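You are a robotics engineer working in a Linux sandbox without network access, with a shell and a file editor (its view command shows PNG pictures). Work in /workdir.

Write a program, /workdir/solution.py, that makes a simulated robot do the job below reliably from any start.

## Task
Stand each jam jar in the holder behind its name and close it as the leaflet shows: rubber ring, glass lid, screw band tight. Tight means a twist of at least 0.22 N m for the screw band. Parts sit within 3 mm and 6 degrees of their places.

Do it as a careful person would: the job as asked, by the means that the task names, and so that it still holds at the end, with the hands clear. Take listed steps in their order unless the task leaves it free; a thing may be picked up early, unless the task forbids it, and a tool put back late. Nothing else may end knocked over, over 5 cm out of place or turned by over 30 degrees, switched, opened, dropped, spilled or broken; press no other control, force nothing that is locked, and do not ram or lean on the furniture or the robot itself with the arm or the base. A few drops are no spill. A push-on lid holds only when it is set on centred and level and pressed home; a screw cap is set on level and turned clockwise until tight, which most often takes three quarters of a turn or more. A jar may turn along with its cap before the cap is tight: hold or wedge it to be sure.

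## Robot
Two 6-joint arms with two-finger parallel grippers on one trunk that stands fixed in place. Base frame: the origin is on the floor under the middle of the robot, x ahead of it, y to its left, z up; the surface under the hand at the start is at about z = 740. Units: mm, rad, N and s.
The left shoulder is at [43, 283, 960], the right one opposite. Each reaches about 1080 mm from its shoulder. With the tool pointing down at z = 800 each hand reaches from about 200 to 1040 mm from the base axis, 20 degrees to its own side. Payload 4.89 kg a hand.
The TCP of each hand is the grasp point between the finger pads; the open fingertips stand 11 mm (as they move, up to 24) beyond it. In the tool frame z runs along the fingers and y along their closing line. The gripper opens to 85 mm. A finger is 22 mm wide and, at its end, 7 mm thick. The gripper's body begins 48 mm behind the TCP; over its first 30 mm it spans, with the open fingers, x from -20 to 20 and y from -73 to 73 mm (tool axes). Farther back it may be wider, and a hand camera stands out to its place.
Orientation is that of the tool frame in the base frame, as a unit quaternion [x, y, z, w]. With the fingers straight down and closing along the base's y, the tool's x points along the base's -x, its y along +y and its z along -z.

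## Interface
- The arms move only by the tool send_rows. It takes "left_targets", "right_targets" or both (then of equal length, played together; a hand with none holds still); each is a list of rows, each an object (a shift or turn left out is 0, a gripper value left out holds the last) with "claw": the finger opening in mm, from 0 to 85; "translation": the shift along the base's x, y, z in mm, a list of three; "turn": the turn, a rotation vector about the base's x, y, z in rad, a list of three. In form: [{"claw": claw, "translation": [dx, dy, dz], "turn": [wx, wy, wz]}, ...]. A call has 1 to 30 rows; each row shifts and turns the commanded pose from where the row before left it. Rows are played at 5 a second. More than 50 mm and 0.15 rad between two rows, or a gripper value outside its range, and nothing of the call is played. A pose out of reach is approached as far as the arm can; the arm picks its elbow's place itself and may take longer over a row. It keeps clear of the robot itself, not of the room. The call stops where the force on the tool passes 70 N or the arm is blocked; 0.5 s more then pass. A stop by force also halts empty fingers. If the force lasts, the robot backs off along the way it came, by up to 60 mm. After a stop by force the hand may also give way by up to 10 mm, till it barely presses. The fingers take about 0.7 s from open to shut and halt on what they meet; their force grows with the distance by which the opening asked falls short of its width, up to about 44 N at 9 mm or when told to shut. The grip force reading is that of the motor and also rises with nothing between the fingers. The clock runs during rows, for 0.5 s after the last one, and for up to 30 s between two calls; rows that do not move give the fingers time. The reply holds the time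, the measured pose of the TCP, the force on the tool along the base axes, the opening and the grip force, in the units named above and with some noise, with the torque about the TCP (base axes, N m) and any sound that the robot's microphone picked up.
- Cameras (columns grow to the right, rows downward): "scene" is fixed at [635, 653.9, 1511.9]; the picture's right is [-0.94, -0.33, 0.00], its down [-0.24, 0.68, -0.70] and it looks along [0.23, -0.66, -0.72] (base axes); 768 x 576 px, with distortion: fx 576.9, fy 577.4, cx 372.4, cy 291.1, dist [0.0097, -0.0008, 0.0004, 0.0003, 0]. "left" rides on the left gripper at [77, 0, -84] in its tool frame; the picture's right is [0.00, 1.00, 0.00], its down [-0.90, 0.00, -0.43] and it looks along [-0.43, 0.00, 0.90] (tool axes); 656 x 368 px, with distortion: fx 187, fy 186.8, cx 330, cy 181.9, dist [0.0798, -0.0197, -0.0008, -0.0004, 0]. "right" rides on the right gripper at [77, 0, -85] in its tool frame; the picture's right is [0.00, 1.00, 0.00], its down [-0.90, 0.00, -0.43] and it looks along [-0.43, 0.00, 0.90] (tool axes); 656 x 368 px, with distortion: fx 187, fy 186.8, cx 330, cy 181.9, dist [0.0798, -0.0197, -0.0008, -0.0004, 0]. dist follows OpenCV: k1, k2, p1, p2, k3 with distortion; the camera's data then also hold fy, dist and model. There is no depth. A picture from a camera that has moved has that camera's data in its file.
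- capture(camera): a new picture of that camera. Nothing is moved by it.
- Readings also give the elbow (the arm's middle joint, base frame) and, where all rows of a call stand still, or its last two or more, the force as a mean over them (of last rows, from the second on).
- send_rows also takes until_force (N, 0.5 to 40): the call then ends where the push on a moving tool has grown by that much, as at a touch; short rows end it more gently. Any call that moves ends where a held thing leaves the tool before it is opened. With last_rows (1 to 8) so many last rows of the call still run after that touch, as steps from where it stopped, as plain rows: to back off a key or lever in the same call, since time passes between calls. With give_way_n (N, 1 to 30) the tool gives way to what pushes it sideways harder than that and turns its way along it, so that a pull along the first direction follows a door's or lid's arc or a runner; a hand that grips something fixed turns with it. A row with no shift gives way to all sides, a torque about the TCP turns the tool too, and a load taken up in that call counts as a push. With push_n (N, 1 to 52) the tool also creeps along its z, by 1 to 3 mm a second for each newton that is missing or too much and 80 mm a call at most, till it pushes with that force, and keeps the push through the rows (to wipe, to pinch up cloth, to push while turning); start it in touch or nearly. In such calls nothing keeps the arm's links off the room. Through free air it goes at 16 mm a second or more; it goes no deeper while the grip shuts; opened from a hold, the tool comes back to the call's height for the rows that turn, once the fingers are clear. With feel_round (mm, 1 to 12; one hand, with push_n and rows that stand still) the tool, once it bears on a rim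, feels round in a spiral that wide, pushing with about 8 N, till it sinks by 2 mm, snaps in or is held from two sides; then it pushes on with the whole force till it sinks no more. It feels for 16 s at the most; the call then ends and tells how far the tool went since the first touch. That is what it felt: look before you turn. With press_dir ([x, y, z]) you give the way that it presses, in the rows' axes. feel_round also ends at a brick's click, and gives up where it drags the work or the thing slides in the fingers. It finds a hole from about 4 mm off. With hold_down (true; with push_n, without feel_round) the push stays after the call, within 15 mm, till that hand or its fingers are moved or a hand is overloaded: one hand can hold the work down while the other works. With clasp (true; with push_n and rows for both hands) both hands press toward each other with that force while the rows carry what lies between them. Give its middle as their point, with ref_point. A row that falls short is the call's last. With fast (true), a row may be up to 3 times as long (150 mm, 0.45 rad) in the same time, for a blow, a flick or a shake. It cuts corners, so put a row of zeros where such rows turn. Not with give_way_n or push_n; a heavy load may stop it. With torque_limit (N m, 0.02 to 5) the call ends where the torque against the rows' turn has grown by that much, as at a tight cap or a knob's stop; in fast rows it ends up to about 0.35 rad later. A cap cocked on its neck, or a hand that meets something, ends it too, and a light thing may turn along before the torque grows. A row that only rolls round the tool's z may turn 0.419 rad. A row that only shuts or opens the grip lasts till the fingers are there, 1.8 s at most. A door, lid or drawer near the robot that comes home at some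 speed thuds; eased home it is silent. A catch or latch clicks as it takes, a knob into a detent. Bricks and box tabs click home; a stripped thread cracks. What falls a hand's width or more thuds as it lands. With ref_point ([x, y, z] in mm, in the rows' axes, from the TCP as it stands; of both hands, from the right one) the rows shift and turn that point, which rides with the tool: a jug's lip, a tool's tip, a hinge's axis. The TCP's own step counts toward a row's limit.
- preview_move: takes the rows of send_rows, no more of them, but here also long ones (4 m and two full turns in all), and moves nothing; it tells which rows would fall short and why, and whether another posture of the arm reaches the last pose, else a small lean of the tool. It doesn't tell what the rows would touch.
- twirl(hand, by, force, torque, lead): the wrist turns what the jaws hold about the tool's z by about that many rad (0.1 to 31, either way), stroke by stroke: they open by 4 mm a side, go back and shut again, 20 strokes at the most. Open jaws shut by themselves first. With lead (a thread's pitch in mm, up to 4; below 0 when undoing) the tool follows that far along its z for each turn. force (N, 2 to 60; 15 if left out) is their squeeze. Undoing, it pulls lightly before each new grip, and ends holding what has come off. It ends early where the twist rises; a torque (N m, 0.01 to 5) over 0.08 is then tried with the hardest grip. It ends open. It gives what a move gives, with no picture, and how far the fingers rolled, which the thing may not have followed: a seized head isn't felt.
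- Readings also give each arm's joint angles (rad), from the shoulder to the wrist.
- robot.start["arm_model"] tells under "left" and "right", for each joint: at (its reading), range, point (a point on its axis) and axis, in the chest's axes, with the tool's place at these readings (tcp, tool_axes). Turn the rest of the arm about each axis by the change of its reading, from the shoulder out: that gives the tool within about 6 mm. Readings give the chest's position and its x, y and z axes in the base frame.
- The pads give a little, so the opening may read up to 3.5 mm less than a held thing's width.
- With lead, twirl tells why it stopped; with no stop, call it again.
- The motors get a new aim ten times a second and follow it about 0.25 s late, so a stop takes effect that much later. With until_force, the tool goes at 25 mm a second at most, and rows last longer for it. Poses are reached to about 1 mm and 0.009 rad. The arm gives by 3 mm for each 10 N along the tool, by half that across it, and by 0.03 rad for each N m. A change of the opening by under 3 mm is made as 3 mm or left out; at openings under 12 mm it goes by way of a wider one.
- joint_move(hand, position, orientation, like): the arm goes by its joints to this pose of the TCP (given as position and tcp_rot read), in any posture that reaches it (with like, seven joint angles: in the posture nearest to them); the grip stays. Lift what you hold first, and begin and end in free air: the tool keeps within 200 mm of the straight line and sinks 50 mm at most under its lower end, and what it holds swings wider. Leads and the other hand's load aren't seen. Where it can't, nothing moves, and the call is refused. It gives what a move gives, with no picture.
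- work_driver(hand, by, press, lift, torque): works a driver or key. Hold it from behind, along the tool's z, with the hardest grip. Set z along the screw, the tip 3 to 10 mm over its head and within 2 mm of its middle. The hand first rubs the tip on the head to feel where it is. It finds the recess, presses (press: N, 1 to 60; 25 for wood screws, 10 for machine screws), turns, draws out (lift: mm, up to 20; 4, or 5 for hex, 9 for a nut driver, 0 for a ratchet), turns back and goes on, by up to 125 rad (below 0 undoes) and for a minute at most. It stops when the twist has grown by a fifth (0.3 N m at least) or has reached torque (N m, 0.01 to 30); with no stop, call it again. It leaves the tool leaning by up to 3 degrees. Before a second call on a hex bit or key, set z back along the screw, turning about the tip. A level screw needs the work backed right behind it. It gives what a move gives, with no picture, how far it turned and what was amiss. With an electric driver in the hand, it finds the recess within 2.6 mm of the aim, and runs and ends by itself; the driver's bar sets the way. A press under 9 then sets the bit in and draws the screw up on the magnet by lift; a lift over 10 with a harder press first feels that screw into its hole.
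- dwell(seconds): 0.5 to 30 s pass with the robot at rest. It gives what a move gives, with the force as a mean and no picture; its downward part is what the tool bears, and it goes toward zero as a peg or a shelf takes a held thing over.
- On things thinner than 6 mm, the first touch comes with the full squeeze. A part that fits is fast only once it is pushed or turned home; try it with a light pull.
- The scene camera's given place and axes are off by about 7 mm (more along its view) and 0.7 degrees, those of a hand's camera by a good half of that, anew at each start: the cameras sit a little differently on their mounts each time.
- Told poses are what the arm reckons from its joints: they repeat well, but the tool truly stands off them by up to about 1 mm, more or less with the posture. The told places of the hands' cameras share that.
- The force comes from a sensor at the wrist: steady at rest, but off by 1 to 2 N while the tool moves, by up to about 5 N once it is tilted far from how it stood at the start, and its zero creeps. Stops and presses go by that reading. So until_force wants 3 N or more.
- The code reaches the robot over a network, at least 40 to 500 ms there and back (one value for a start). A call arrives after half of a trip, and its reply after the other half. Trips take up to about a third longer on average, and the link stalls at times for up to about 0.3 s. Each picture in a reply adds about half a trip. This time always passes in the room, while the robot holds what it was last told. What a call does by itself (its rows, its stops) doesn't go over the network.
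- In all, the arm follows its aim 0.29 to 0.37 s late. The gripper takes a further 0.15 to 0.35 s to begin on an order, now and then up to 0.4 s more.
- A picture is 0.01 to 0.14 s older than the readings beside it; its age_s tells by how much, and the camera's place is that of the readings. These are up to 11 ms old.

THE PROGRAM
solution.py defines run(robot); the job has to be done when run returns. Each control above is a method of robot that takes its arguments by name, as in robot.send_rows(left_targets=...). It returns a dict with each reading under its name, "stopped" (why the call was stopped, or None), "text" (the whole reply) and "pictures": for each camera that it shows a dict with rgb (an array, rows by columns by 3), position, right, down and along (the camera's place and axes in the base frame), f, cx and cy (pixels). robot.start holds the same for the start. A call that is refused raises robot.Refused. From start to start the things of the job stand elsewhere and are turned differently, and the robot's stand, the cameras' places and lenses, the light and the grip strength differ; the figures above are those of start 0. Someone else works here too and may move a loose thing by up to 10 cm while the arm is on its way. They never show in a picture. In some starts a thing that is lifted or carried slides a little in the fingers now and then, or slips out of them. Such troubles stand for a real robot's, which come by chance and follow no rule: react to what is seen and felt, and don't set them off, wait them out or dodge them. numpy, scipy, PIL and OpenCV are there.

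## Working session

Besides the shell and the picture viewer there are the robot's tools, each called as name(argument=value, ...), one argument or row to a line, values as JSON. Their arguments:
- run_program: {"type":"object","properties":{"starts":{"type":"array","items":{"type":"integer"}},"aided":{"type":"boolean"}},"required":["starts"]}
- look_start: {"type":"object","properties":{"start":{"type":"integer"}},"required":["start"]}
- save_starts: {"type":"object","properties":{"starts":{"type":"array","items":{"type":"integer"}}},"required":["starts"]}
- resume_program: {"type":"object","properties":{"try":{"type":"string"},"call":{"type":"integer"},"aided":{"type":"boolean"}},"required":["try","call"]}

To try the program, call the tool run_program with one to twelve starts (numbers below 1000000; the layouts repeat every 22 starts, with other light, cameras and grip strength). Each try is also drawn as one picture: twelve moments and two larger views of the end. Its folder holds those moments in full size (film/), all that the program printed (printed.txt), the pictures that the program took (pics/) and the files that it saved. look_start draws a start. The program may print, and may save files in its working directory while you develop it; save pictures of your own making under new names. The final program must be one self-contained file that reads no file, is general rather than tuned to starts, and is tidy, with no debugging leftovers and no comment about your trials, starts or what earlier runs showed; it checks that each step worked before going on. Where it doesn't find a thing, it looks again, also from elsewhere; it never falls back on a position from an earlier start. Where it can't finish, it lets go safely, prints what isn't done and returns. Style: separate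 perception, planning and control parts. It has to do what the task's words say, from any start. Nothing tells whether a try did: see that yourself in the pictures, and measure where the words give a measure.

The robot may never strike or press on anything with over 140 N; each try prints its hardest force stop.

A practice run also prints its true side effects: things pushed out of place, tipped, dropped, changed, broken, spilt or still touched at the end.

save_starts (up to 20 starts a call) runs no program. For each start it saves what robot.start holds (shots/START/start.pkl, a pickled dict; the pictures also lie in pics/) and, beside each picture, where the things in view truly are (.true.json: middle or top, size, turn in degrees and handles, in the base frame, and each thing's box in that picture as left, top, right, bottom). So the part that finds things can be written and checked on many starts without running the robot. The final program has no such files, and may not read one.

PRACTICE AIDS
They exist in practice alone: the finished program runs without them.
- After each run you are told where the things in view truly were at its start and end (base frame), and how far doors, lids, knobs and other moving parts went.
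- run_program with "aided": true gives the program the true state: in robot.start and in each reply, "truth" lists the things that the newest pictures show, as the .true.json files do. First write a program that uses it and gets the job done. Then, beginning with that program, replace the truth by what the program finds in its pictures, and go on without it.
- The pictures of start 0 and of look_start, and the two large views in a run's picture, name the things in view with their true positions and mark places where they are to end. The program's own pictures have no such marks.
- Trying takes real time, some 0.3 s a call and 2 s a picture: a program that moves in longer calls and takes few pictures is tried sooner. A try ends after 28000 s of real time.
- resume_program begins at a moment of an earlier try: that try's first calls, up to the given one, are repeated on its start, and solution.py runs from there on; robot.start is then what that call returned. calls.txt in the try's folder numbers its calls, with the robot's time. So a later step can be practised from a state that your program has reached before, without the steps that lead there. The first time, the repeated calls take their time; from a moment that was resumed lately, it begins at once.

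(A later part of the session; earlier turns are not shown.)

```bash
cd /workdir; cat src/70_job.py
```

```text
class Bench:
    """The holder: where it is, and how it is brought to the work place and back."""

    def __init__(self, arms):
        self.arms = arms
        self.holder = self.home = self.names = None
        self.mats = []
        self.stacks = [[] for _ in POCKETS]
        self.tight = set()

    @property
    def filled(self):
        return [index for index, stack in enumerate(self.stacks) if stack]

    @property
    def jars(self):
        return [Part(JAR, self.holder.pocket(index, JAR.seat)) for index in self.filled]

    @property
    def at_work_place(self):
        return abs(self.holder.x - WORK_X) < 30 and abs(self.holder.y) < 80

    def is_loose(self, part):
        """Whether a part can lie where it was seen: beside the holder, or on it between the jars."""
        inside = box_distance(turned(part.position - self.holder.point(0, 0), -self.holder.yaw), HOLDER_SIZE)
        if not part.on_holder:
            return inside > 10
        return inside < 0 and all(distance(part.position, jar.position) > 40 for jar in self.jars)

    def confirm(self, index, parts):
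        """Take note of the parts that a pocket was seen to hold; any surprise is a setback."""
        if parts != self.stacks[index]:
            self.stacks[index] = parts
            self.tight.discard(index)
            listed = ", ".join(kind.name for kind in parts) or "nothing"
            raise Setback(f"the pocket for {self.names[index]} now holds {listed}")

    def use(self, side):
        """This arm, once the other one is out of its way."""
        for arm in self.arms.values():
            if arm.side != side:
                arm.park()
        return self.arms[side]

    def locate(self, arm):
        """Look for the holder from above, first where it was last seen."""
        stations = [(800, 40), (700, 0), (700, 150), (800, 170), (660, -120)]
        stations = [(x, y * arm.sign) for x, y in stations]
        if self.holder:
            stations.insert(0, (self.holder.x + 45, self.holder.y))
        rotation = hand_rotation(0, arm.hold.lean if arm.hold else 0)
        for x, y in stations:
            arm.go(reachable(arm.side, [x, y, 935], rotation), rotation, None if arm.hold else FULLY_OPEN)
            view = arm.look()
            holder = find_holder(view, self.filled)
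            if holder:
                self.holder = holder if arm.mount is None else refine_holder(view, holder, self.filled)[0]
                self.home = self.home or self.holder
                return view
        raise Setback("the holder was not found")

    def survey_mats(self):
        """Look down into the gap on either side of the holder's place."""
        self.mats = []
        for side in ("left", "right"):
            arm = self.use(side)
            arm.go(reachable(side, [880, self.home.y + arm.sign * 170, 950], hand_rotation()),
                   hand_rotation(), FULLY_OPEN)
            mat = find_mat(arm.look(), arm.sign)
            if mat is not None:
                self.mats.append(mat)

    def draw(self):
        """Draw the holder to the work place by the wall between its front pockets."""
        self.locate(self.use("left"))
        for _ in range(2):
            if self.at_work_place:
                return
            if not self.mats:
                self.survey_mats()
            arm = self.use("left" if self.holder.y > 30 else "right")
            self.locate(arm)
            wall = self.holder.point(-31, 0, MAT_TOP + 2)
            lean = least_lean(arm.side, [wall + up(25), wall + up(100)], self.holder.yaw)
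            if lean is None:
                raise Setback("the holder is out of reach")
            rotation = hand_rotation(self.holder.yaw, lean)
            grasp = wall + up(tip_drop(32, lean)) - turned([20 * math.sin(lean), 0, 0], self.holder.yaw)
            arm.go(grasp + up(35), rotation, 58)
            if arm.feel(grasp, 10) and arm.position[2] > grasp[2] + 5:
                raise Setback("the fingers missed the holder's pockets")
            arm.grip(0)
            if arm.opening > 25:
                for x, y, _ in plan_draw(self.holder, self.mats):
                    if arm.feel(grasp + [x - self.holder.x, y - self.holder.y, 0], 35, 1.5 * SLIDE):
                        break
                self.holder = Holder(*(arm.position - grasp)[:2] + [self.holder.x, self.holder.y], self.holder.yaw)
            arm.grip(58)
            self.locate(arm)
        raise Setback("the holder did not come to the work place")

    def calibrate(self, side):
        """Find how this hand's camera sits on its mount, and read the holder's names."""
        arm, views = self.use(side), []
        self.locate(arm)
        for degrees, aside, height in ((0, 50, 850), (0, -50, 850), (0, 0, 905), (75, 0, 850), (130, 0, 850),
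                                       (-80, 0, 850)):
            rotation = hand_rotation(self.holder.yaw + arm.sign * math.radians(degrees))
            station = self.holder.point(0, 0, height) + turned([50, aside, 0], yaw_of(rotation))
            arm.move(reachable(side, station, rotation), rotation, FULLY_OPEN)
            views.append(arm.look())
        mount, holder, share = calibrate(views, self.holder)
        if share < 0.8:
            raise Setback(f"the {side} camera's pictures of the holder do not agree")
        arm.mount, self.holder, self.names = mount, holder, read_names(views[2], holder)

    def push(self, arm, face, end):
        """Push the holder with the open fingertips to a pose (x, y, yaw), along its axis turned by face."""
        def hand(pose, gap):
            back = (HOLDER_SIZE[1 if face else 0] + FINGER_WIDTH) / 2 + gap
            middle = np.r_[pose[:2], MAT_TOP + 3 + fingertip(FULLY_OPEN)]
            return middle - turned([back, 0, 0], pose[2] + face), hand_rotation(pose[2] + face)

        start = np.array([self.holder.x, self.holder.y, self.holder.yaw])
        end = start + (end - start) / math.ceil(distance(start, end) / 140)
        position, rotation = hand(start, 10)
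        arm.go(np.r_[position[:2], CLEAR + 15], rotation, FULLY_OPEN)
        if arm.feel(position, 8):
            raise Setback("the fingers met something beside the holder")
        if not arm.travel(*hand(end, 0), step=SLIDE, until_force=30):
            self.holder = Holder(*end)
        arm.travel(arm.aim - turned([16, 0, 0], arm.yaw), step=10.0)

    def sweep(self, arm):
        """Run the shut fingers through the gaps between the jars, to push off what has fallen there."""
        self.locate(arm)
        for start, end, turn in (((-103, 0), (105, 0), math.pi / 2), ((10, -98), (10, 100), 0.0)):
            start, end = (self.holder.point(*point, HOLDER_TOP + 2 + fingertip(0)) for point in (start, end))
            arm.go(np.r_[start[:2], CLEAR + 27], hand_rotation(self.holder.yaw + arm.sign * turn), 0)
            if not arm.feel(start):
                arm.feel(end, 6)
            arm.rise()

    def give_back(self):
        """Push the holder back to where it stood."""
        self.survey_mats()
        arm = self.use("left" if self.home.y > 30 else "right")
        for _ in range(6):
            self.locate(arm)
            if (distance(self.holder.point(0, 0), self.home.point(0, 0)) < 32
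                    and abs(self.holder.yaw - self.home.yaw) < 0.25):
                return
            self.push(arm, *plan_return(self.holder, self.home, self.mats))
        raise Setback("the holder did not go back to its place")


class Job:
    """The steps of the leaflet."""

    def __init__(self, robot):
        self.arms = {side: Arm(robot, side) for side in SIDES}
        self.bench = Bench(self.arms)
        self.spares = {}        # for each kind, a free place to set one down, and the hand's yaw there
        self.tried = []         # the parts that were reached for

    # ---- taking parts

    def misses(self, part):
        """How often a part was reached for at this place before."""
        return sum(other.kind is part.kind and distance(part.position, other.position) < 20
                   for other in self.tried)

    def search(self, arm, kind):
        """The loose parts of this kind, and all else that may be in the fingers' way."""
        stations = [(x, arm.sign * y) for x, y in ((900, 270), (760, 270), (880, 440), (760, 60), (700, -120))]
        stations.insert(2, self.bench.holder.point(10, 0)[:2] + [CAMERA_OFFSET, 0])
        for x, y in stations:
            arm.go(reachable(arm.side, [x, y, 950], hand_rotation()), hand_rotation(), FULLY_OPEN)
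            view = arm.look()
            parts = [part for part in find_parts(view, kind, kind.rests)
                     if self.bench.is_loose(part) and (part.share > 0.7 or self.misses(part) < 2)]
            if parts:
                return parts, self.bench.jars + (find_parts(view, BAND, BAND.rests[:1]) if kind is LID else [])
        if kind is not JAR:
            self.bench.sweep(arm)
        raise Setback(f"no {kind.name} was found")

    def choose(self, arm, kind):
        """The part of this kind that is easiest to take, measured from close by, and a grasp for it."""
        parts, others = self.search(arm, kind)

        def grasps_for(part):
            return plan_grasps(arm.side, part, [other for other in parts + others
                                                if distance(other.position, part.position) > 20])

        part = max(parts, key=lambda part: max([grasp.merit for grasp in grasps_for(part)], default=-99)
                   + 20 * part.share - 8 * self.misses(part))
        earlier = self.misses(part)
        self.tried.append(part)
        yaw = (0.0, 0.8, -0.8)[earlier % 3]
        station = part.position + turned([CAMERA_OFFSET * part.on_holder, 0, kind.height + 53], yaw)
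        if any(distance(station, jar.position) < 130 for jar in self.bench.jars):
            station[2] = max(station[2], CLEAR + arm.overhang)
        arm.go(reachable(arm.side, station, hand_rotation(yaw)), hand_rotation(yaw))
        part = measure_closely(arm.look(), part)
        grasps = grasps_for(part) if part else []
        if not grasps:
            raise Setback(f"a {kind.name} cannot be taken where it was seen")
        return part, grasps[earlier % len(grasps)]

    def fetch(self, arm, kind):
        """Pick up a part of this kind."""
        part, grasp = self.choose(arm, kind)
        rotation, lightly = hand_rotation(grasp.yaw, grasp.lean), grasp.width == RING.width and kind is RING
        top = part.position[2] + kind.height + part.slope * kind.radius
        over = np.r_[grasp.position[:2], top + 8 + tip_drop(grasp.width)]
        arm.move(np.r_[over[:2], max(arm.aim[2] - 15 * (not part.on_holder), over[2])], rotation, grasp.opening)
        if arm.aim[2] > over[2] + 15 and arm.feel(over, 7):
            raise Setback(f"the fingers met something above a {kind.name}")
        arm.settle(over, rotation, 0.6)
        if arm.feel(grasp.position, 7) and arm.position[2] > grasp.position[2] + 2:
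            raise Setback(f"the fingers met something beside a {kind.name}")
        if lightly:
            arm.pinch_lightly(grasp.width)
        else:
            arm.grip(max(grasp.width - 8, 0))
        if abs(arm.opening - grasp.width) > 3.5:
            raise Setback(f"the fingers did not close on a {kind.name}")
        offset = turned(part.position - arm.position, -grasp.yaw)
        offset[1] *= grasp.width < kind.width
        arm.hold, self.spares[kind] = Hold(kind, offset, grasp.lean, grasp.width), (part.position, grasp.yaw)
        arm.move(arm.aim + up(24), step=4.0 if lightly else 12.0)
        if part.slope:
            self.spares[kind] = np.array([WORK_X - 10, self.bench.holder.y + arm.sign * 175, TABLE]), 0.0
            raise Setback(f"a leaning {kind.name} has to be laid flat first")
        arm.check_hold()

    def put_back(self, arm):
        """Set down what is held. A ring that is not seen in the fingers may still hang there askew."""
        (place, yaw), held = self.spares[arm.hold.kind], arm.still_holds()
        if held or arm.hold.kind is RING:
            arm.rise()
            above = np.r_[place[:2], arm.aim[2]] - turned([*arm.hold.offset[:2], 0], yaw)
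            place = place + reachable(arm.side, above, hand_rotation(yaw, arm.hold.lean)) - above
            arm.hover(place + up(14), yaw)
        if held:
            arm.feel(arm.aim - up(14), 4, 2)
        arm.release(arm.hold.width)

    # ---- setting parts in their places

    def look_into(self, arm, index, turn=0.0):
        """A picture from straight above a pocket and the middle of its jar, wherever the holder now is."""
        bench, stack = self.bench, self.bench.stacks[index]
        for aside in (0, 0, 20, -20):
            rotation = hand_rotation(bench.holder.yaw + turn, arm.hold.lean if arm.hold else 0)
            station = (bench.holder.pocket(index, CLEAR + arm.overhang)
                       + turned([CAMERA_OFFSET, aside, 0], yaw_of(rotation)))
            arm.go(reachable(arm.side, station, rotation), rotation)
            view, middle = arm.look(), bench.holder.pocket(index)[:2]
            if arm.hold:
                arm.check_hold(view)
            if not stack:
                holder, share = refine_holder(view, bench.holder, bench.filled)
                if share > 0.5 and distance(holder.pocket(index), middle) < 4:
                    bench.holder = holder
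                    return view, holder.pocket(index)[:2]
            elif seen := read_pocket(view, middle, stack, bench.names[index]):
                bench.confirm(index, seen[0])
                return view, seen[1]
            elif pocket_is_empty(view, bench.holder, index):
                bench.confirm(index, [])
            bench.locate(arm)
        raise Setback("the place for a part was not seen")

    def lower(self, arm, force, slack, search):
        """Lower the held part to its seat, feeling round for the way in if it stops short."""
        kind = arm.hold.kind
        floor = kind.seat - arm.hold.offset[2] - 4
        arm.sink(force, floor)
        if arm.underside[2] > kind.seat + slack:
            arm.press(force + 4, 2, feel_round=search)
            arm.sink(force, floor)
        if not arm.rests_between(kind.seat - 2.4, kind.seat + 2.4):
            raise Setback(f"a {kind.name} did not go down to its seat")

    def leave(self, arm, index):
        """Let go of the held part, which now belongs to this pocket."""
        self.bench.stacks[index].append(arm.hold.kind)
        arm.release(arm.hold.width)

    def stand_jar(self, arm, _):
        """Stand the held jar behind its name, its label to the front."""
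        arm.rise()
        view = arm.look()
        arm.check_hold(view)
        flavour, label_ahead = read_jar(view, arm.hold)
        index, turn = self.bench.names.index(flavour), 0 if label_ahead else arm.sign * math.pi / 2
        if self.bench.stacks[index]:
            raise Setback(f"a second jar looks like {flavour}")
        _, middle = self.look_into(arm, index, turn)
        arm.hover(np.r_[middle, HOLDER_TOP + 3], self.bench.holder.yaw + turn)
        self.lower(arm, 5, 2.4, 3)
        self.leave(arm, index)
        self.look_into(arm, index)

    def lay_ring(self, arm, index):
        """Lay the held ring round the jar's mouth."""
        _, middle = self.look_into(arm, index)
        tips = -fingertip(arm.opening) - arm.hold.offset[2]
        arm.hover(np.r_[middle, RING.seat + max(5, 3 - tips)], arm.yaw)
        arm.sink(4, RING.seat - 2 + fingertip(arm.opening))
        if arm.position[2] - fingertip(arm.opening) > RING.seat + 4.5:
            raise Setback("the fingers did not get down to the jar's rim")
        self.leave(arm, index)
        self.centre_ring(arm, index)

    def centre_ring(self, arm, index):
        """Shut the fingers on the jar's neck, which lines up a ring that sticks out, until it is centred."""
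        for _ in range(3):
            view, middle = self.look_into(arm, index)
            off = ring_offset(view, middle)
            if np.linalg.norm(off) < 0.7:
                return
            rotation = hand_rotation(wrap(math.atan2(off[1], off[0]) + math.pi / 2, math.pi))
            position = np.r_[middle, RING.seat - 4 + fingertip(RING.width)]
            arm.move(np.r_[middle, arm.aim[2]], rotation, min(RING.width + 12 + 2 * np.linalg.norm(off), 78))
            arm.settle(position + up(14), rotation, 0.6)
            if not arm.feel(position):
                arm.grip(RING.width - 3)
                arm.release(RING.width)

    def lay_lid(self, arm, index):
        """Set the held lid with its plug into the jar's mouth."""
        view, middle = self.look_into(arm, index)
        if np.linalg.norm(ring_offset(view, middle)) > 2:
            self.put_back(arm)
            self.centre_ring(arm, index)
            raise Setback("a ring had shifted on its jar")
        arm.hover(np.r_[middle, LID.seat + 8], arm.yaw)
        self.lower(arm, 4, 1.0, 2.5)
        self.leave(arm, index)
        self.look_into(arm, index)

    def start_band(self, arm, index):
        """Set the held band over the lid and turn it onto its thread."""
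        _, middle = self.look_into(arm, index)
        arm.hover(np.r_[middle, LID.seat + LID.height + 3], STROKE)
        floor = BAND.seat - arm.hold.offset[2]
        arm.sink(4, floor)
        if arm.underside[2] > BAND.seat + 7:
            arm.press(8, 2, feel_round=2)
            arm.sink(4, floor)
        if not arm.rests_between(BAND.seat + 1, BAND.seat + 13):
            raise Setback("a band did not go over its lid")
        if arm.screw(-2 * STROKE, 4, TWIST) or not arm.rests_between(BAND.seat - 2, BAND.seat + 6.5):
            arm.screw(STROKE + 0.3 - arm.yaw, 1, 2 * TWIST)
            raise Setback("a band did not take its thread")
        self.leave(arm, index)

    def reach_round(self, index, yaw):
        """Bring the open fingers down round the lid or band on a jar; returns the arm that is there."""
        kind = self.bench.stacks[index][-1]
        arm = self.bench.use(kind.side)
        _, middle = self.look_into(arm, index)
        arm.move(np.r_[middle, arm.aim[2]], hand_rotation(yaw), kind.width + 11)
        arm.settle(np.r_[middle, CLEAR + fingertip(arm.opening) - 2], hand_rotation(yaw), 0.6)
        if arm.feel(np.r_[middle, kind.seat + kind.pinch + 2 * (kind is BAND) + fingertip(kind.width)]):
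            raise Setback(f"the fingers met something beside a {kind.name}")
        return arm

    def take_off(self, index):
        """Take the lid or band off a jar on which a part is missing below it."""
        kind = self.bench.stacks[index][-1]
        arm = self.reach_round(index, -STROKE if kind is BAND else 0.0)
        arm.grip(kind.width - 8)
        if kind is BAND:
            arm.screw(2 * STROKE + 0.3, 1, 2 * TWIST)
        self.bench.stacks[index].pop()
        arm.hold = Hold(kind, up(-kind.pinch - fingertip(kind.width)), 0.0, kind.width)
        arm.rise()
        self.put_back(arm)

    def tighten(self, index):
        """Turn a band stroke by stroke until it resists a fresh stroke at once with the full twist."""
        arm = self.reach_round(index, STROKE)
        position, rotation = arm.aim, arm.aim_rotation
        for _ in range(6):
            arm.grip(BAND.width - 9)
            tight = arm.screw(-2 * STROKE, 4, TWIST) and arm.yaw > STROKE - 0.6
            arm.release(BAND.width)
            if tight:
                self.bench.tight.add(index)
                return
            arm.settle(position, rotation, 0.6)
        raise Setback("a band did not get tight")

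    # ---- the order of work

    def attempt(self, step, *arguments, tries=TRIES):
        """Do a step, trying again after a setback; tells whether it is done."""
        for _ in range(tries):
            try:
                step(*arguments)
                return True
            except Setback as setback:
                print(f"Setback: {setback}.")
                self.free_hands()
        return False

    def free_hands(self):
        """Set down what is held and draw back."""
        for arm in self.arms.values():
            try:
                if arm.hold:
                    self.put_back(arm)
                elif arm.position[2] < CLEAR:
                    arm.grip(arm.opening + 11 if arm.squeeze > 2 else arm.opening)
                arm.rise()
            except Setback as setback:
                print(f"Setback: {setback}.")

    def add(self, kind, index):
        arm = self.bench.use(kind.side)
        if not arm.hold:
            self.fetch(arm, kind)
        {JAR: self.stand_jar, RING: self.lay_ring, LID: self.lay_lid, BAND: self.start_band}[kind](arm, index)

    def next_step(self, index):
        bench, stack = self.bench, self.bench.stacks[index]
        if not bench.at_work_place and min(bench.filled, default=2) >= 2:
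            return (bench.draw,)
        if stack != list(KINDS[:len(stack)]):
            return self.take_off, index
        return (self.tighten, index) if BAND in stack else (self.add, KINDS[len(stack)], index)

    def fill(self):
        """Add the parts in the leaflet's order: first all jars, then all rings, lids and bands."""
        setbacks = Counter()
        while due := [(len(stack), index) for index, stack in enumerate(self.bench.stacks)
                      if index not in self.bench.tight and setbacks[len(stack), index] < TRIES]:
            level, index = max(due) if max(due)[0] == len(KINDS) else min(due)
            setbacks[level, index] += not self.attempt(*self.next_step(index), tries=1)

    def inspect(self):
        """Look whether the closed jars are all still in their pockets."""
        for index in sorted(self.bench.tight):
            self.look_into(self.bench.use(BAND.side), index)

    def run(self):
        bench = self.bench
        if self.attempt(bench.draw) and all(self.attempt(bench.calibrate, side) for side in ("right", "left")):
            self.fill()
            if not self.attempt(self.inspect, tries=1):
                self.fill()
        returned = bench.home is None or self.attempt(bench.give_back)
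        for arm in self.arms.values():
            self.attempt(arm.park)
        undone = [f"{name}: no {kind.name}" for name, stack in zip(bench.names or FLAVOURS, bench.stacks)
                  for kind in KINDS if kind not in stack]
        undone += [f"{bench.names[index]}: band not tight" for index, stack in enumerate(bench.stacks)
                   if BAND in stack and index not in bench.tight]
        undone += [] if returned else ["the holder is not back in its place"]
        print("Not done: " + "; ".join(undone) if undone else "All four jars stand closed behind their names.")


def run(robot):
    Job(robot).run()
```

```bash
cd /workdir; cat src/00_head.py src/40_held.py src/60_arm.py
```

```text
"""Stand four jam jars in their holder and close each with its ring, lid and band.

The holder is drawn towards the robot, where both hands reach all pockets from straight above,
is filled in the leaflet's order, and is pushed back to its place.
Lengths are in mm, angles in rad, forces in N, all in the robot's base frame.
"""
import itertools
import math
from collections import Counter
from dataclasses import dataclass
from functools import cached_property

import cv2
import numpy as np
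from scipy.optimize import least_squares, linear_sum_assignment
from scipy.spatial.transform import Rotation

# The table and the set
TABLE = 740.0
WORK_AREA = ((570, -660), (1130, 660))
MAT_TOP, MAT_SIZE = TABLE + 12, (185.5, 309.5)
HOLDER_TOP, HOLDER_SIZE, HOLDER_CORNER = TABLE + 30, (179.6, 169.6), 16.0
POCKETS = ((-30.0, -41.0), (-30.0, 41.0), (50.0, -41.0), (50.0, 41.0))
POCKET_WIDTH = 50.0
LABEL_SIZE, LABEL_OFFSET = (17.0, 62.3), 39.0
JAR_WIDTH, JAM_LEVEL, JAR_LIP = 48.0, 52.4, 62.3
LID_PLUG = 12.7         # radius of what goes into the jar's mouth
BAND_TOP = 825.0
FLAVOURS = {"apricot": (0.51, -0.63), "strawberry": (0.75, -0.06),  # logs of red and blue over green
            "gooseberry": (-0.10, -0.63), "plum": (0.25, 0.13)}
GLASS = (-0.09, -0.11)
RING_WALL = 7.0         # between the fingers, with one of them inside the ring

# The robot
SIDES = {"left": 1, "right": -1}
SHOULDER = (60.0, 420.0, 960.0)
ARM_SPAN, ARM_OFFSET, WRIST_LINK, HAND_LENGTH = 809.0, 134.0, 100.0, 242.0
FINGER_WIDTH, CAMERA_OFFSET, FULLY_OPEN = 22.0, 77.0, 85.0
GAMMA = 2.2             # of the cameras' pictures

# The way of working
WORK_X = 685.0          # where the holder's middle stands while it is filled
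CLEAR = BAND_TOP + 12   # nothing on the table reaches this height
STROKE = 2.0            # the wrist turns this far either way
TWIST = 0.35            # N m to which a band is tightened
SLIDE = 1.8             # mm a row: pushed faster, the holder judders on the table
TRIES = 8


def measure_closely(view, part):
    """A part's place and what it rests on, from a picture taken just above it; None if it has gone."""
    kind, options = part.kind, []
    for rest in (rest for rest in kind.rests if (rest >= HOLDER_TOP) == part.on_holder):
        sight = part.position + up(kind.height) - view.origin
        guess = part.position + sight * (rest - part.position[2]) / sight[2]
        options.append(measure(view, kind, guess, 6))
    best = max(options, key=lambda option: option.share)
    outline = part_outline(kind, view.origin - best.position)
    free, _ = fit(view, outline.at, best.position, (2, 1.5))
    seen, part = part, min(options, key=lambda option: abs(option.position[2] - free[2])
                           - 2 * (option.position[2] == kind.rests[0]))
    if kind is RING and part.share < 0.8 and not part.on_holder:
        leaning = measure_leaning(view, seen.position)
        if (leaning.share > max(part.share + 0.1, 0.65) and (leaning.slope > 0.15 or part.share < 0.6)
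                and TABLE - 3 < leaning.position[2] < MAT_TOP + 14):
            return leaning
    if part.share < 0.6 or not looks_like(view, kind, part.position):
        return None
    if kind is JAR:
        part.yaw = jar_yaw(view, part.position)
    return part


def measure_hold(view, hold):
    """How the part sits in the fingers now, or None if the picture does not show it there."""
    yaw, tcp = yaw_of(view.tool.rotation), view.tool.position
    outline = part_outline(hold.kind, turned(view.origin - tcp, -yaw) - hold.offset, True)

    def shape(pose):
        return outline.tilted(0, sum(pose[3:])).at(hold.offset + pose[:3]).at(tcp, yaw)

    shifts = grid(np.arange(-9.0, 9.1), (0,), np.arange(-10.0, 3.1))
    starts = []
    for pitch in (0, -6, 6, -12, 12, -20, 20):
        score = agreement(view, shape([0, 0, 0, pitch]), turned(shifts, yaw))
        starts.append((score.max(), [*shifts[score.argmax()], pitch]))
    pose, share = max((fit(view, shape, start, (3, 2, 1.5)) for start in (np.zeros(3), starts[0][1][:3])),
                      key=lambda item: item[1] - 0.01 * np.linalg.norm(item[0]))
    tilted, tilted_share = fit(view, shape, max(starts, key=lambda item: item[0])[1], (2, 1.5))
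    if abs(tilted[3]) > 3 and tilted_share > share + 0.05:
        pose, share = tilted, tilted_share
    if share < 0.6:
        return None
    pitch = math.radians(sum(pose[3:]))
    offset = Rotation.from_euler("y", -pitch).apply(hold.offset + pose[:3])
    return Hold(hold.kind, offset, hold.lean + pitch, hold.width)


def tint(colours):
    red, green, blue = np.median(np.reshape(colours, (-1, 3)), axis=0) + 4
    return np.log([red / green, blue / green])


def read_names(view, holder):
    """The flavour that each pocket's label stands for, by the labels' colours."""
    patch = grid((-7, -6, 6, 7), np.arange(-28.0, 29.0))
    tints = [tint(view.colours(turned(patch, holder.yaw) + holder.point(ahead - LABEL_OFFSET, left)))
             for ahead, left in POCKETS]
    cost = [[np.sum((seen - known) ** 2) for known in FLAVOURS.values()] for seen in tints]
    return [list(FLAVOURS)[index] for index in linear_sum_assignment(cost)[1]]


def read_jar(view, hold):
    """The flavour of the jar in the fingers, and whether its label faces the camera."""
    def front(heights):
        points = grid((-JAR_WIDTH / 2,), np.arange(-13.0, 13.5), heights) + hold.offset
        return view.colours(turned(points, yaw_of(view.tool.rotation)) + view.tool.position)

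    jam, label = front(np.arange(42.0, 46.5)), front(np.arange(23.0, 37.0))
    flavour = min(FLAVOURS, key=lambda name: np.linalg.norm(tint(jam) - FLAVOURS[name]))
    return flavour, bool(np.percentile(label[:, 2], 70) > 1.7 * np.median(jam[:, 2]) + 10)


def find_mouth(view, middle, bare):
    """The open jar straight below the camera. The edge of its mouth is that of the lip or of the jam."""
    def shape(pose):
        outline = Outline.circle(JAR.hole, pose[2], -1)
        if bare:
            outline += Outline.circle(JAR.radius, JAR.height)
        return outline.at([middle[0] + pose[0], middle[1] + pose[1], JAR.seat])

    shifts, fits = grid(np.arange(-3, 3.1, 0.5), np.arange(-3, 3.1, 0.5)), []
    for height in (JAM_LEVEL, JAR_LIP):
        start = shifts[agreement(view, shape([0, 0, height]), shifts).argmax()] + up(height)
        fits.append(fit(view, shape, start, (2, 1.5)))
    pose, share = max(fits, key=lambda item: item[1])
    return Part(JAR, np.r_[middle + pose[:2], JAR.seat], share)


def measure_seated(view, kind, middle):
    """The lid or band on the jar straight below the camera; a band may not be screwed down yet."""
    rises = np.arange(-1.25, 5.5 if kind is BAND else 0.5, 1.25)
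    return max((measure(view, kind, np.r_[middle, kind.seat + rise], 3) for rise in rises),
               key=lambda part: part.share)


def ring_offset(view, middle):
    """How far the ring on a jar lies from the jar's middle."""
    rough = measure(view, RING, np.r_[middle, RING.seat], 12)
    return measure(view, RING, rough.position, 2).position[:2] - middle


def has_ring(view, middle, lidded, expected):
    """Whether rubber shows on a jar's rim; through a lid it shows darker and redder than the lip.

    A rim that is white with glare tells nothing against what is expected.
    """
    height = LID.seat + 6 if lidded else RING.seat + RING.height
    rim, lip = (view.colours(Outline.circle(radius, height).points + [*middle, 0]) + 4 for radius in (19, 14.5))
    redness = rim[:, 0] / rim[:, 1]
    if lidded:
        shows = (np.median(rim[:, 1]) < 0.93 * np.median(lip[:, 1])
                 or np.median(redness) > 1.04 * np.median(lip[:, 0] / lip[:, 1]))
    else:
        shows = np.percentile(redness, 88 if expected else 50) > 1.3
    return bool(shows or (expected and np.median(rim.min(1)) > 220))


def read_pocket(view, middle, stack, flavour):
    """The parts in a pocket that should hold this stack, and the middle of the top one; None if unclear."""
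    core = tint(view.colours(Outline.circle(6.0).points + [*middle, RING.seat]))
    lidded = bool(np.linalg.norm(core - GLASS) < np.linalg.norm(core - FLAVOURS[flavour]))
    kinds = [LID] * lidded + [BAND] * (BAND in stack or (lidded and LID in stack))
    top = max((measure_seated(view, kind, middle) for kind in kinds), key=lambda part: part.share, default=None)
    if top is None or (stack[-1] in (JAR, RING) and top.share < 0.7):
        lidded, top = False, find_mouth(view, middle, not has_ring(view, middle, False, RING in stack))
    if top.share < 0.55 or distance(top.position, middle) > 4:
        return None
    middle = top.position[:2]
    ringed = RING in stack if top.kind is BAND else has_ring(view, middle, lidded, RING in stack)
    return [JAR] + [RING] * ringed + [LID] * lidded + [BAND] * (top.kind is BAND), middle


def pocket_is_empty(view, holder, index):
    rim = Outline.rectangle((0, 0), (POCKET_WIDTH, POCKET_WIDTH), 2, -1).at(holder.pocket(index), holder.yaw)
    return fit(view, lambda shift: rim.at([*shift, 0]), (0, 0), (2, 1.5))[1] > 0.7
# =================================================================== control

class Setback(Exception):
    """A step did not work out; it may be tried again."""


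class Arm:
    """One arm with its gripper and camera, moved by absolute poses."""

    def __init__(self, robot, side):
        self.robot, self.side, self.sign = robot, side, SIDES[side]
        self.mount = self.hold = None
        self.tare = 0.0     # the upward force that the wrist reads in free air
        self.read(robot.start)
        self.resync()

    def read(self, reply):
        self.position = np.array(reply[self.side + "_position"], float)
        self.rotation = Rotation.from_quat(reply[self.side + "_tcp_rot"])
        self.opening = reply[self.side + "_grip_width"]
        self.squeeze = reply[self.side + "_finger_force"]
        self.support = reply[self.side + "_wrist_force"][2]

    def resync(self):
        self.aim, self.aim_rotation = self.position, self.rotation

    @property
    def yaw(self):
        return yaw_of(self.aim_rotation)

    @property
    def underside(self):
        """Where the held part is."""
        return self.position + turned(self.hold.offset, self.yaw)

    @property
    def overhang(self):
        """How far fingers and held part reach below the TCP."""
        return max(fingertip(self.opening) + 3, -self.hold.offset[2] if self.hold else 0)

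    def play(self, rows, **options):
        """Send rows; returns why they were stopped, or None."""
        for first in range(0, len(rows), 30):
            try:
                reply = self.robot.send_rows(**{self.side + "_targets": rows[first:first + 30]}, **options)
            except self.robot.Refused as refusal:
                raise Setback(f"a move was refused ({refusal})") from None
            self.read(reply)
            if reply["stopped"]:
                break
        return reply["stopped"]

    def travel(self, position=None, rotation=None, opening=None, step=45.0, **options):
        """Go in a straight line, starting and ending softly; returns why it was stopped, or None."""
        position = self.aim if position is None else np.array(position, float)
        rotation = self.aim_rotation if rotation is None else rotation
        rows = straight_rows(position - self.aim, self.aim_rotation, rotation, step)
        if opening is not None:
            rows[0]["claw"] = float(opening)
        stopped = self.play(rows + [{"translation": [0, 0, 0]}], **options)
        miss = (self.rotation * rotation.inv()).as_rotvec()
        if stopped or np.linalg.norm(self.position - position) > 3 or np.linalg.norm(miss) > 0.03:
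            self.resync()
        else:
            self.aim = position + 0.3 * (self.position - position)
            self.aim_rotation = Rotation.from_rotvec(0.5 * miss) * rotation
        return stopped

    def move(self, position=None, rotation=None, opening=None, step=45.0):
        """A move through free air, which has to arrive."""
        goal = self.aim if position is None else position
        stopped = self.travel(position, rotation, opening, step)
        if stopped and self.hold and self.still_holds():
            stopped = self.travel(goal, rotation, opening, step)
        if stopped or np.linalg.norm(self.position - goal) > 6:
            raise Setback(f"the {self.side} hand did not arrive ({stopped or 'it fell short'})")
        self.tare = self.support

    def rise(self):
        """Go straight up until all is clear below."""
        if self.position[2] < CLEAR + self.overhang - 5:
            self.move(np.r_[self.aim[:2], CLEAR + self.overhang], step=25.0)

    def go(self, position, rotation, opening=None):
        """Reach a pose over everything that stands on the table."""
        step = 30.0 if self.hold else 45.0
        self.rise()
        if position[2] < CLEAR + self.overhang - 12:
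            self.move(np.r_[position[:2], CLEAR + self.overhang], rotation, opening, step)
            step = 20.0
        self.move(position, rotation, opening, step)

    def park(self):
        place = [560.0, self.sign * 400.0, 950.0]
        if distance(self.position, place) > 20:
            self.go(place, hand_rotation())

    def settle(self, position, rotation, tolerance=0.3, tries=8):
        """Repeat a short move until the hand's reading is sideways within the tolerance."""
        for attempt in range(tries):
            self.move(position + up(0.5 * (attempt % 2)), rotation, step=12.0)
            askew = (self.rotation * rotation.inv()).magnitude()
            if distance(self.position, position) < tolerance * (1 + attempt / tries) and askew < 0.008:
                return

    def feel(self, position, force=5.0, step=5.0):
        """Move until something is touched; tells whether it was."""
        return bool(self.travel(position, step=step, until_force=force))

    def pushing(self, force):
        return {"push_n": max(force + self.tare, 1.0), "press_dir": [0, 0, -1]}

    def press(self, force, seconds=1.0, **options):
        """Creep straight down, pushing with this force at most."""
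        self.play([{"translation": [0, 0, 0]}] * round(5 * seconds), **self.pushing(force), **options)
        self.resync()

    def sink(self, force, floor):
        """Creep down until the hand rests on something, or the TCP has passed the floor's height."""
        for _ in range(10):
            before = self.position[2]
            self.press(force, 1.2)
            if before - self.position[2] < 0.5 or self.position[2] < floor:
                return

    def screw(self, angle, push, twist):
        """Turn what the fingers grip about its axis, pushing down; tells whether the twist stopped it."""
        count = math.ceil(abs(angle) / 0.135)
        rows = [{"turn": [0, 0, angle / count]}] * count
        axis = turned(self.hold.offset, self.yaw) if self.hold else np.zeros(3)
        stopped = self.play(rows, **self.pushing(push), torque_limit=twist, ref_point=axis.tolist())
        self.resync()
        return "torque" in (stopped or "")

    def grip(self, opening):
        self.play([{"claw": float(min(opening, FULLY_OPEN))}] * 2)

    def pinch_lightly(self, width):
        """Shut the fingers until they just touch, so that rubber keeps its shape."""
        aim = width - 0.4
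        for _ in range(20):
            self.grip(aim)
            if 0.35 <= self.squeeze <= 1.15:
                return
            aim += -0.15 if self.squeeze < 0.35 else 0.15
            self.grip(width + 5)
        raise Setback("the fingers found no light grip")

    def release(self, width):
        self.hold = None
        self.grip(width + 11)

    def look(self):
        picture = self.robot.capture(camera=self.side)["pictures"][self.side]
        return View(picture, Tool(self.position, self.rotation, self.opening), self.mount)

    def still_holds(self, view=None):
        """Whether the part is still in the fingers; notes how it sits there now."""
        if self.opening < self.hold.width - 4:
            return False
        seen = measure_hold(view or self.look(), self.hold)
        self.hold = seen or self.hold
        return seen is not None or self.hold.kind is not RING

    def check_hold(self, view=None):
        if not self.still_holds(view):
            raise Setback(f"a {self.hold.kind.name} slipped out of the fingers")

    def rests_between(self, low, high):
        """Whether the held part's underside is between these heights; it may have slid in the fingers."""
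        return low < self.underside[2] < high or (self.still_holds() and low < self.underside[2] < high)

    def hover(self, underside, yaw):
        """Bring the held part level to this place, from above."""
        position, rotation = underside - turned(self.hold.offset, yaw), hand_rotation(yaw, self.hold.lean)
        self.move(np.r_[position[:2], max(self.aim[2], position[2])], rotation, step=30.0)
        self.settle(position, rotation)
```

```bash
cd /workdir; cat src/10_camera.py src/20_holder.py
```

```text
# ================================================================ perception

def fingertip(opening):
    """How far the fingertips stand beyond the TCP at this opening."""
    return math.sqrt(57.0 ** 2 - (opening / 2 - 5.5) ** 2) - 32.6


def resample(image, pixels):
    flat = np.asarray(pixels, np.float32).reshape(-1, pixels.shape[-2], 2)
    out = cv2.remap(image, flat[..., 0], flat[..., 1], cv2.INTER_CUBIC, borderMode=cv2.BORDER_REPLICATE)
    return out.reshape(pixels.shape[:-1] + image.shape[2:])


class View:
    """A picture with its camera's pose. A hand camera is placed from the tool's pose and its mount."""

    def __init__(self, picture, tool=None, mount=None):
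        self.tool = tool
        self.rgb = picture["rgb"].astype(np.float32)
        self.focal = np.array([picture["f"], picture.get("fy", picture["f"])])
        self.middle = np.array([picture["cx"], picture["cy"]])
        self.dist = picture.get("dist", np.zeros(5))
        self.told = np.array([picture[k] for k in ("right", "down", "along")], float).T
        self.axes, self.origin = self.told, np.array(picture["position"], float)
        if tool is not None:
            given = np.r_[np.zeros(3), (self.origin - tool.position) @ self.told]
            self.seat(given if mount is None else mount)

    def seat(self, mount):
        """Apply a mount: the camera's turn and its place from the TCP, both in its told axes."""
        self.mount = np.array(mount)
        self.axes = self.told @ Rotation.from_rotvec(mount[:3]).as_matrix()
        self.origin = self.tool.position + self.told @ mount[3:]

    def project(self, points):
        q = (np.asarray(points, float) - self.origin) @ self.axes
        depth = np.maximum(q[..., 2], 1e-3)
        x, y = q[..., 0] / depth, q[..., 1] / depth
        r2 = np.minimum(x * x + y * y, 3.5)
        k1, k2, p1, p2, k3 = self.dist
        g = 1 + r2 * (k1 + r2 * (k2 + r2 * k3))
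        lens = np.stack([x * g + 2 * p1 * x * y + p2 * (r2 + 2 * x * x),
                         y * g + p1 * (r2 + 2 * y * y) + 2 * p2 * x * y], -1)
        return np.clip(lens * self.focal + self.middle, -1e4, 1e4)

    def sample(self, pixels):
        return np.clip(resample(self.rgb, pixels), 0, 255)

    @cached_property
    def edges(self):
        return np.dstack(edge_field(self.rgb, 1.0, 0.4))

    def colours(self, points):
        return self.sample(self.project(points))

    def sees(self, points):
        """Which points lie inside the picture and are not behind the gripper."""
        uv = self.project(points)
        rows, cols = self.rgb.shape[:2]
        seen = (uv > 4).all(-1) & (uv[..., 0] < cols - 5) & (uv[..., 1] < rows - 5)
        if self.tool is None:
            return seen
        eye = self.tool.local(self.origin)
        ray = self.tool.local(points) - eye
        half, tip = self.tool.opening / 2, fingertip(self.tool.opening)
        for plane in (12.0, 0.0, -12.0):
            along = (plane - eye[0]) / np.minimum(ray[..., 0], -1e-6)
            side, back = np.abs(eye[1] + along * ray[..., 1]), tip - eye[2] - along * ray[..., 2]
            inner = half - 2 - np.maximum(back - 36, 0) * max(half - 10, 0) / 34
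            outer = np.where(back > 33, 85, half + 11 + 0.3 * back)
            seen &= ~((along < 1) & (((back > -2.5) & (side > inner) & (side < outer)) | (back > 68)))
        return seen

    def plan(self, low, high, height, step):
        """The level plane at this height as a map (rows along x), its points and its valid part."""
        x, y = np.meshgrid(np.arange(low[0], high[0], step), np.arange(low[1], high[1], step),
                           indexing="ij")
        points = np.stack([x, y, np.full(x.shape, float(height))], -1)
        return self.colours(points), points, self.sees(points)


class Tool:
    """Pose and opening of a gripper."""

    def __init__(self, position, rotation, opening):
        self.position, self.rotation, self.opening = np.array(position, float), rotation, opening

    def local(self, points):
        return (np.asarray(points, float) - self.position) @ self.rotation.as_matrix()

    def world(self, points):
        return np.asarray(points, float) @ self.rotation.as_matrix().T + self.position


def turned(points, yaw):
    """Points turned about the vertical."""
    c, s = math.cos(yaw), math.sin(yaw)
    return np.asarray(points, float) @ np.array([[c, s, 0], [-s, c, 0], [0, 0, 1]])


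def up(height):
    return np.array([0.0, 0.0, height])


def distance(a, b):
    """Distance as seen from above."""
    return math.hypot(a[0] - b[0], a[1] - b[1])


def wrap(angle, period=2 * math.pi):
    return (angle + period / 2) % period - period / 2


class Outline:
    """Edges of a thing: points, tangents, and the side (1 left, -1 right, 0 either) that is bright."""

    def __init__(self, points, tangents, bright=0):
        self.points, self.tangents = np.asarray(points, float), np.asarray(tangents, float)
        self.bright = np.zeros(len(self.points)) + bright

    def __add__(self, other):
        return Outline(np.vstack([self.points, other.points]),
                       np.vstack([self.tangents, other.tangents]), np.r_[self.bright, other.bright])

    def only(self, keep):
        return Outline(self.points[keep], self.tangents[keep], self.bright[keep])

    def at(self, position, yaw=0.0):
        return Outline(turned(self.points, yaw) + position, turned(self.tangents, yaw), self.bright)

    def tilted(self, about_x, about_y):
        turn = Rotation.from_rotvec(np.radians([about_x, about_y, 0]))
        return Outline(turn.apply(self.points), turn.apply(self.tangents), self.bright)

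    @staticmethod
    def circle(radius, height=0.0, bright=0):
        a = np.linspace(0, 2 * math.pi, int(4 * radius), endpoint=False)
        return Outline(np.c_[radius * np.cos(a), radius * np.sin(a), 0 * a + height],
                       np.c_[-np.sin(a), np.cos(a), 0 * a], bright)

    @staticmethod
    def line(start, end):
        start, end = np.array(start, float), np.array(end, float)
        length = np.linalg.norm(end - start)
        points = np.linspace(start, end, int(length / 1.5) + 1)
        return Outline(points, np.tile((end - start) / length, (len(points), 1)))

    @staticmethod
    def rectangle(middle, size, corner, bright=0, height=0.0):
        points, tangents = [], []
        for k in range(4):
            out, run = size[k % 2] / 2, size[1 - k % 2] / 2 - corner
            along = np.linspace(-run, run, int(run) + 1)
            side = np.c_[0 * along + out, along, 0 * along + height]
            points.append(turned(side, k * math.pi / 2) + [middle[0], middle[1], 0])
            tangents.append(turned(np.tile([0, 1, 0], (len(along), 1)), k * math.pi / 2))
        return Outline(np.vstack(points), np.vstack(tangents), bright)


def trace(view, outline, reach):
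    """Look across each outline point, so many pixels either way, for the picture's edge.

    Returns the edge pixels, the unit normals in the picture, and weights (0 where none is found).
    """
    uv = view.project(outline.points)
    along = view.project(outline.points + 0.5 * outline.tangents) - uv
    along /= np.linalg.norm(along, axis=1, keepdims=True) + 1e-9
    normal = np.c_[along[:, 1], -along[:, 0]]
    steps = np.arange(-reach - 1, reach + 1.01, 0.25)
    line = uv[:, None] + steps[None, :, None] * normal[:, None]
    profile = sum(view.sample(line + k * along[:, None]) for k in (-1, 0, 1)) / 3
    index, steps = np.arange(len(uv)), steps[4:-4]

    def crests(values):
        """The steepness along each profile where it peaks, and the exact place of the peak."""
        slope = values[:, 6:] - values[:, :-6]
        size = np.linalg.norm(slope, axis=2) * (slope.sum(2) * outline.bright[:, None] >= 0)
        before, top, after = size[:, :-2], size[:, 1:-1], size[:, 2:]
        place = steps + 0.125 * (before - after) / np.minimum(before - 2 * top + after, -1e-6)
        return top * ((top >= before) & (top > after)), place

    height, place = crests(profile)
    best = np.argmax(height * np.exp(-(steps / (1.2 * reach)) ** 2), axis=1)
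    shift, contrast = place[index, best], height[index, best] / (profile.mean((1, 2)) + 30)
    height, place = crests(255 * (profile / 255) ** GAMMA)    # in linear light, blur does not shift an edge
    height *= np.abs(place - shift[:, None]) < 1
    shift = np.where(height.any(1), place[index, height.argmax(1)], shift)
    found = (contrast > 0.06) & view.sees(outline.points)
    weight = np.sqrt(np.minimum(contrast / 0.4, 1)) * found
    return uv + np.where(found, shift, 0)[:, None] * normal, normal, weight


def misfit(view, points, edges):
    pixels, normal, weight = edges
    return ((view.project(points) - pixels) * normal).sum(1) * weight


def fit(view, shape, pose, reaches=(4, 2, 1.5)):
    """Refine pose so that the outline shape(pose) lies on the picture's edges.

    Returns the pose and the share of the outline's points that have an edge on them.
    """
    pose = np.array(pose, float)
    for reach in reaches:
        edges = trace(view, shape(pose), reach)
        if np.count_nonzero(edges[2]) < 12:
            return pose, 0.0
        step = least_squares(lambda d: np.r_[misfit(view, shape(pose + d).points, edges), 0.02 * d],
                             np.zeros(len(pose)), loss="cauchy", f_scale=reach / 4, max_nfev=15)
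        pose = pose + step.x
    points = shape(pose).points
    close = (edges[2] > 0) & (np.abs(misfit(view, points, edges)) < 0.7 * edges[2])
    return pose, close.sum() / max(view.sees(points).sum(), 0.5 * len(points))


def edge_field(image, valid, blur=0.7):
    """Direction of the edges in a map, as a doubled angle, with a length of at most 1."""
    smooth = cv2.GaussianBlur(image, (0, 0), blur)
    gx, gy = np.gradient(smooth, axis=0), np.gradient(smooth, axis=1)
    floor = (0.05 * (smooth.mean(2) + 30)) ** 2
    scale = valid / ((gx * gx + gy * gy).sum(2) + floor)
    return [cv2.GaussianBlur((part.sum(2) * scale).astype(np.float32), (0, 0), blur)
            for part in (gx * gx - gy * gy, 2 * gx * gy)]


def match(field, outline, step):
    """For each cell of a map, how well a level outline laid there agrees with the edges."""
    cells = np.round(outline.points[:, :2] / step).astype(int)
    half = np.abs(cells).max()
    tx, ty = outline.tangents[:, 0], outline.tangents[:, 1]
    score = 0
    for part, value in zip(field, (ty * ty - tx * tx, -2 * tx * ty)):
        kernel = np.zeros((2 * half + 1, 2 * half + 1), np.float32)
        np.add.at(kernel, tuple((cells + half).T), value / len(cells))
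        score = score + cv2.filter2D(part, -1, kernel, borderType=cv2.BORDER_CONSTANT)
    return score


def agreement(view, outline, shifts=np.zeros((1, 3))):
    """For each of these small shifts, how well the outline agrees with the picture's edges."""
    outline = outline.only(view.sees(outline.points))
    if len(outline.points) < 12:
        return np.zeros(len(shifts))
    du, dv = (view.project(outline.points + 0.5 * outline.tangents) - view.project(outline.points)).T
    wanted = np.c_[du * du - dv * dv, -2 * du * dv] / (du * du + dv * dv + 1e-9)[:, None]
    return (resample(view.edges, view.project(outline.points + shifts[:, None])) * wanted).sum(2).mean(1)


def grid(xs=(0,), ys=(0,), zs=(0,)):
    return np.stack(np.meshgrid(xs, ys, zs), -1).reshape(-1, 3).astype(float)


def peaks(score, points, least, apart):
    """The points at which a score map peaks, best first."""
    top = (score >= cv2.dilate(score, np.ones((apart, apart), np.uint8))) & (score > least)
    return points[top][np.argsort(-score[top])]


@dataclass
class Holder:
    """Pose of the holder: its x axis runs from the front row of pockets to the back row."""
    x: float
    y: float
    yaw: float

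    def point(self, ahead, left, height=HOLDER_TOP):
        return turned([ahead, left, height], self.yaw) + [self.x, self.y, 0]

    def pocket(self, index, height=HOLDER_TOP):
        return self.point(*POCKETS[index], height)


def holder_outline(filled=()):
    """Name labels and the rims of the empty pockets."""
    outline = Outline.rectangle((0, 0), HOLDER_SIZE, HOLDER_CORNER)
    for index, (ahead, left) in enumerate(POCKETS):
        outline += Outline.rectangle((ahead - LABEL_OFFSET, left), LABEL_SIZE, 2, -1)
        if index not in filled:
            outline += Outline.rectangle((ahead, left), (POCKET_WIDTH, POCKET_WIDTH), 2, -1)
    return outline


def holder_shape(view, holder, filled):
    """The holder's outline, less what its jars hide, as a function of (x, y, 100 * yaw[, rise])."""
    outline = holder_outline(filled)
    placed = outline.at([holder.x, holder.y, HOLDER_TOP], holder.yaw).points
    clear = np.ones(len(placed), bool)
    for index in filled:
        for height in np.linspace(HOLDER_TOP, BAND_TOP + 4, 6):
            part = (height - HOLDER_TOP) / (view.origin[2] - HOLDER_TOP)
            ray = turned(placed + part * (view.origin - placed) - holder.pocket(index), -holder.yaw)
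            clear &= np.abs(ray[:, :2]).max(1) > JAR_WIDTH / 2 + 3
    outline = outline.only(clear)
    return lambda pose: outline.at([pose[0], pose[1], HOLDER_TOP + sum(pose[3:])], pose[2] / 100)


def refine_holder(view, holder, filled, rough=False):
    """A rough fit also frees the height, which takes up most of a camera's mount error."""
    start = [holder.x, holder.y, 100 * holder.yaw] + [0.0] * rough
    pose, share = fit(view, holder_shape(view, holder, filled), start,
                      (5, 4, 2, 1.5) if rough else (3, 2, 1.5))
    return Holder(pose[0], pose[1], pose[2] / 100), share


def align_holder(view, holder):
    """Where the empty holder appears to a camera that may be off by a centimetre or two."""
    steps = np.arange(-18, 18.1, 1.5)
    shifts = grid(steps, steps)
    outline = holder_outline().at(holder.point(0, 0), holder.yaw)
    x, y, _ = holder.point(0, 0) + shifts[agreement(view, outline, shifts).argmax()]
    return refine_holder(view, Holder(x, y, holder.yaw), (), True)[0]


def find_holder(view, filled=()):
    """The holder anywhere in the picture, or None."""
    step = 2.5
    image, points, valid = view.plan(*WORK_AREA, HOLDER_TOP, step)
    field, outline, found = edge_field(image, valid), holder_outline(filled), []
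    for yaw in np.radians(np.arange(-75, 76, 3)):
        score = match(field, outline.at([0, 0, 0], yaw), step)
        found += [(score.max(), Holder(*points.reshape(-1, 3)[score.argmax(), :2], yaw))]
    found.sort(key=lambda item: -item[0])
    holder, share = max((refine_holder(view, guess, filled, True) for _, guess in found[:3]),
                        key=lambda item: item[1])
    return holder if share > 0.5 else None


def calibrate(views, holder):
    """The mount error of a hand camera, from pictures of the holder at several turns of the wrist.

    Returns it with the holder's pose and the worst share of matching edges among the pictures.
    """
    holders = [align_holder(view, holder) for view in views]
    shapes = [holder_shape(view, seen, ()) for view, seen in zip(views, holders)]
    poses = [fit(view, shape, [h.x, h.y, 100 * h.yaw, 0], (5, 4, 2))[0]
             for view, shape, h in zip(views, shapes, holders)]
    prior, scale = views[0].mount, np.r_[np.full(3, 0.01), np.ones(3)]

    def residuals(state, traced):
        for view in views:
            view.seat(prior + state[3:] * scale)
        return [misfit(view, shape(state[:3]).points, edges)
                for view, shape, edges in zip(views, shapes, traced)]

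    state = np.r_[np.mean(poses, 0)[:3], np.zeros(6)]
    for reach in (2.5, 2, 1.5):
        traced = [trace(view, shape(pose), reach) for view, shape, pose in zip(views, shapes, poses)]
        state = least_squares(lambda s: np.concatenate(residuals(s, traced) + [0.05 * s[3:]]), state,
                              loss="soft_l1" if reach > 2 else "cauchy", f_scale=reach / 4).x
        errors = residuals(state, traced)
        poses = [state[:3]] * len(views)
    share = min(np.mean(np.abs(error[edges[2] > 0]) < 0.7) if edges[2].any() else 0.0
                for error, edges in zip(errors, traced))
    return views[0].mount, Holder(state[0], state[1], state[2] / 100), share


def find_mat(view, sign):
    """Place and turn (x, y, yaw) of the parts' mat on this side, or None."""
    step = 4.0
    image, points, valid = view.plan(*WORK_AREA, MAT_TOP, step)
    field, top = edge_field(image, valid), Outline.rectangle((0, 0), MAT_SIZE, 10, -1)
    beside = sign * points[..., 1] > 100
    score, yaw = max(((match(field, top.at([0, 0, 0], yaw), step) * beside, yaw)
                      for yaw in np.radians(np.arange(-30, 31, 2))), key=lambda item: item[0].max())
    middle = points.reshape(-1, 3)[score.argmax()]
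    sight = turned(view.origin - middle, -yaw) - top.points
    near = np.cross(sight, top.tangents)[:, 2] > 0
    outline = top.only(~near) + top.only(near).at(up(TABLE - MAT_TOP))
    pose, share = fit(view, lambda p: outline.at([p[0], p[1], MAT_TOP + p[3]], p[2] / 100),
                      [middle[0], middle[1], 100 * yaw, 0], (8, 5, 3, 2))
    return np.array([pose[0], pose[1], pose[2] / 100]) if share > 0.45 else None
```

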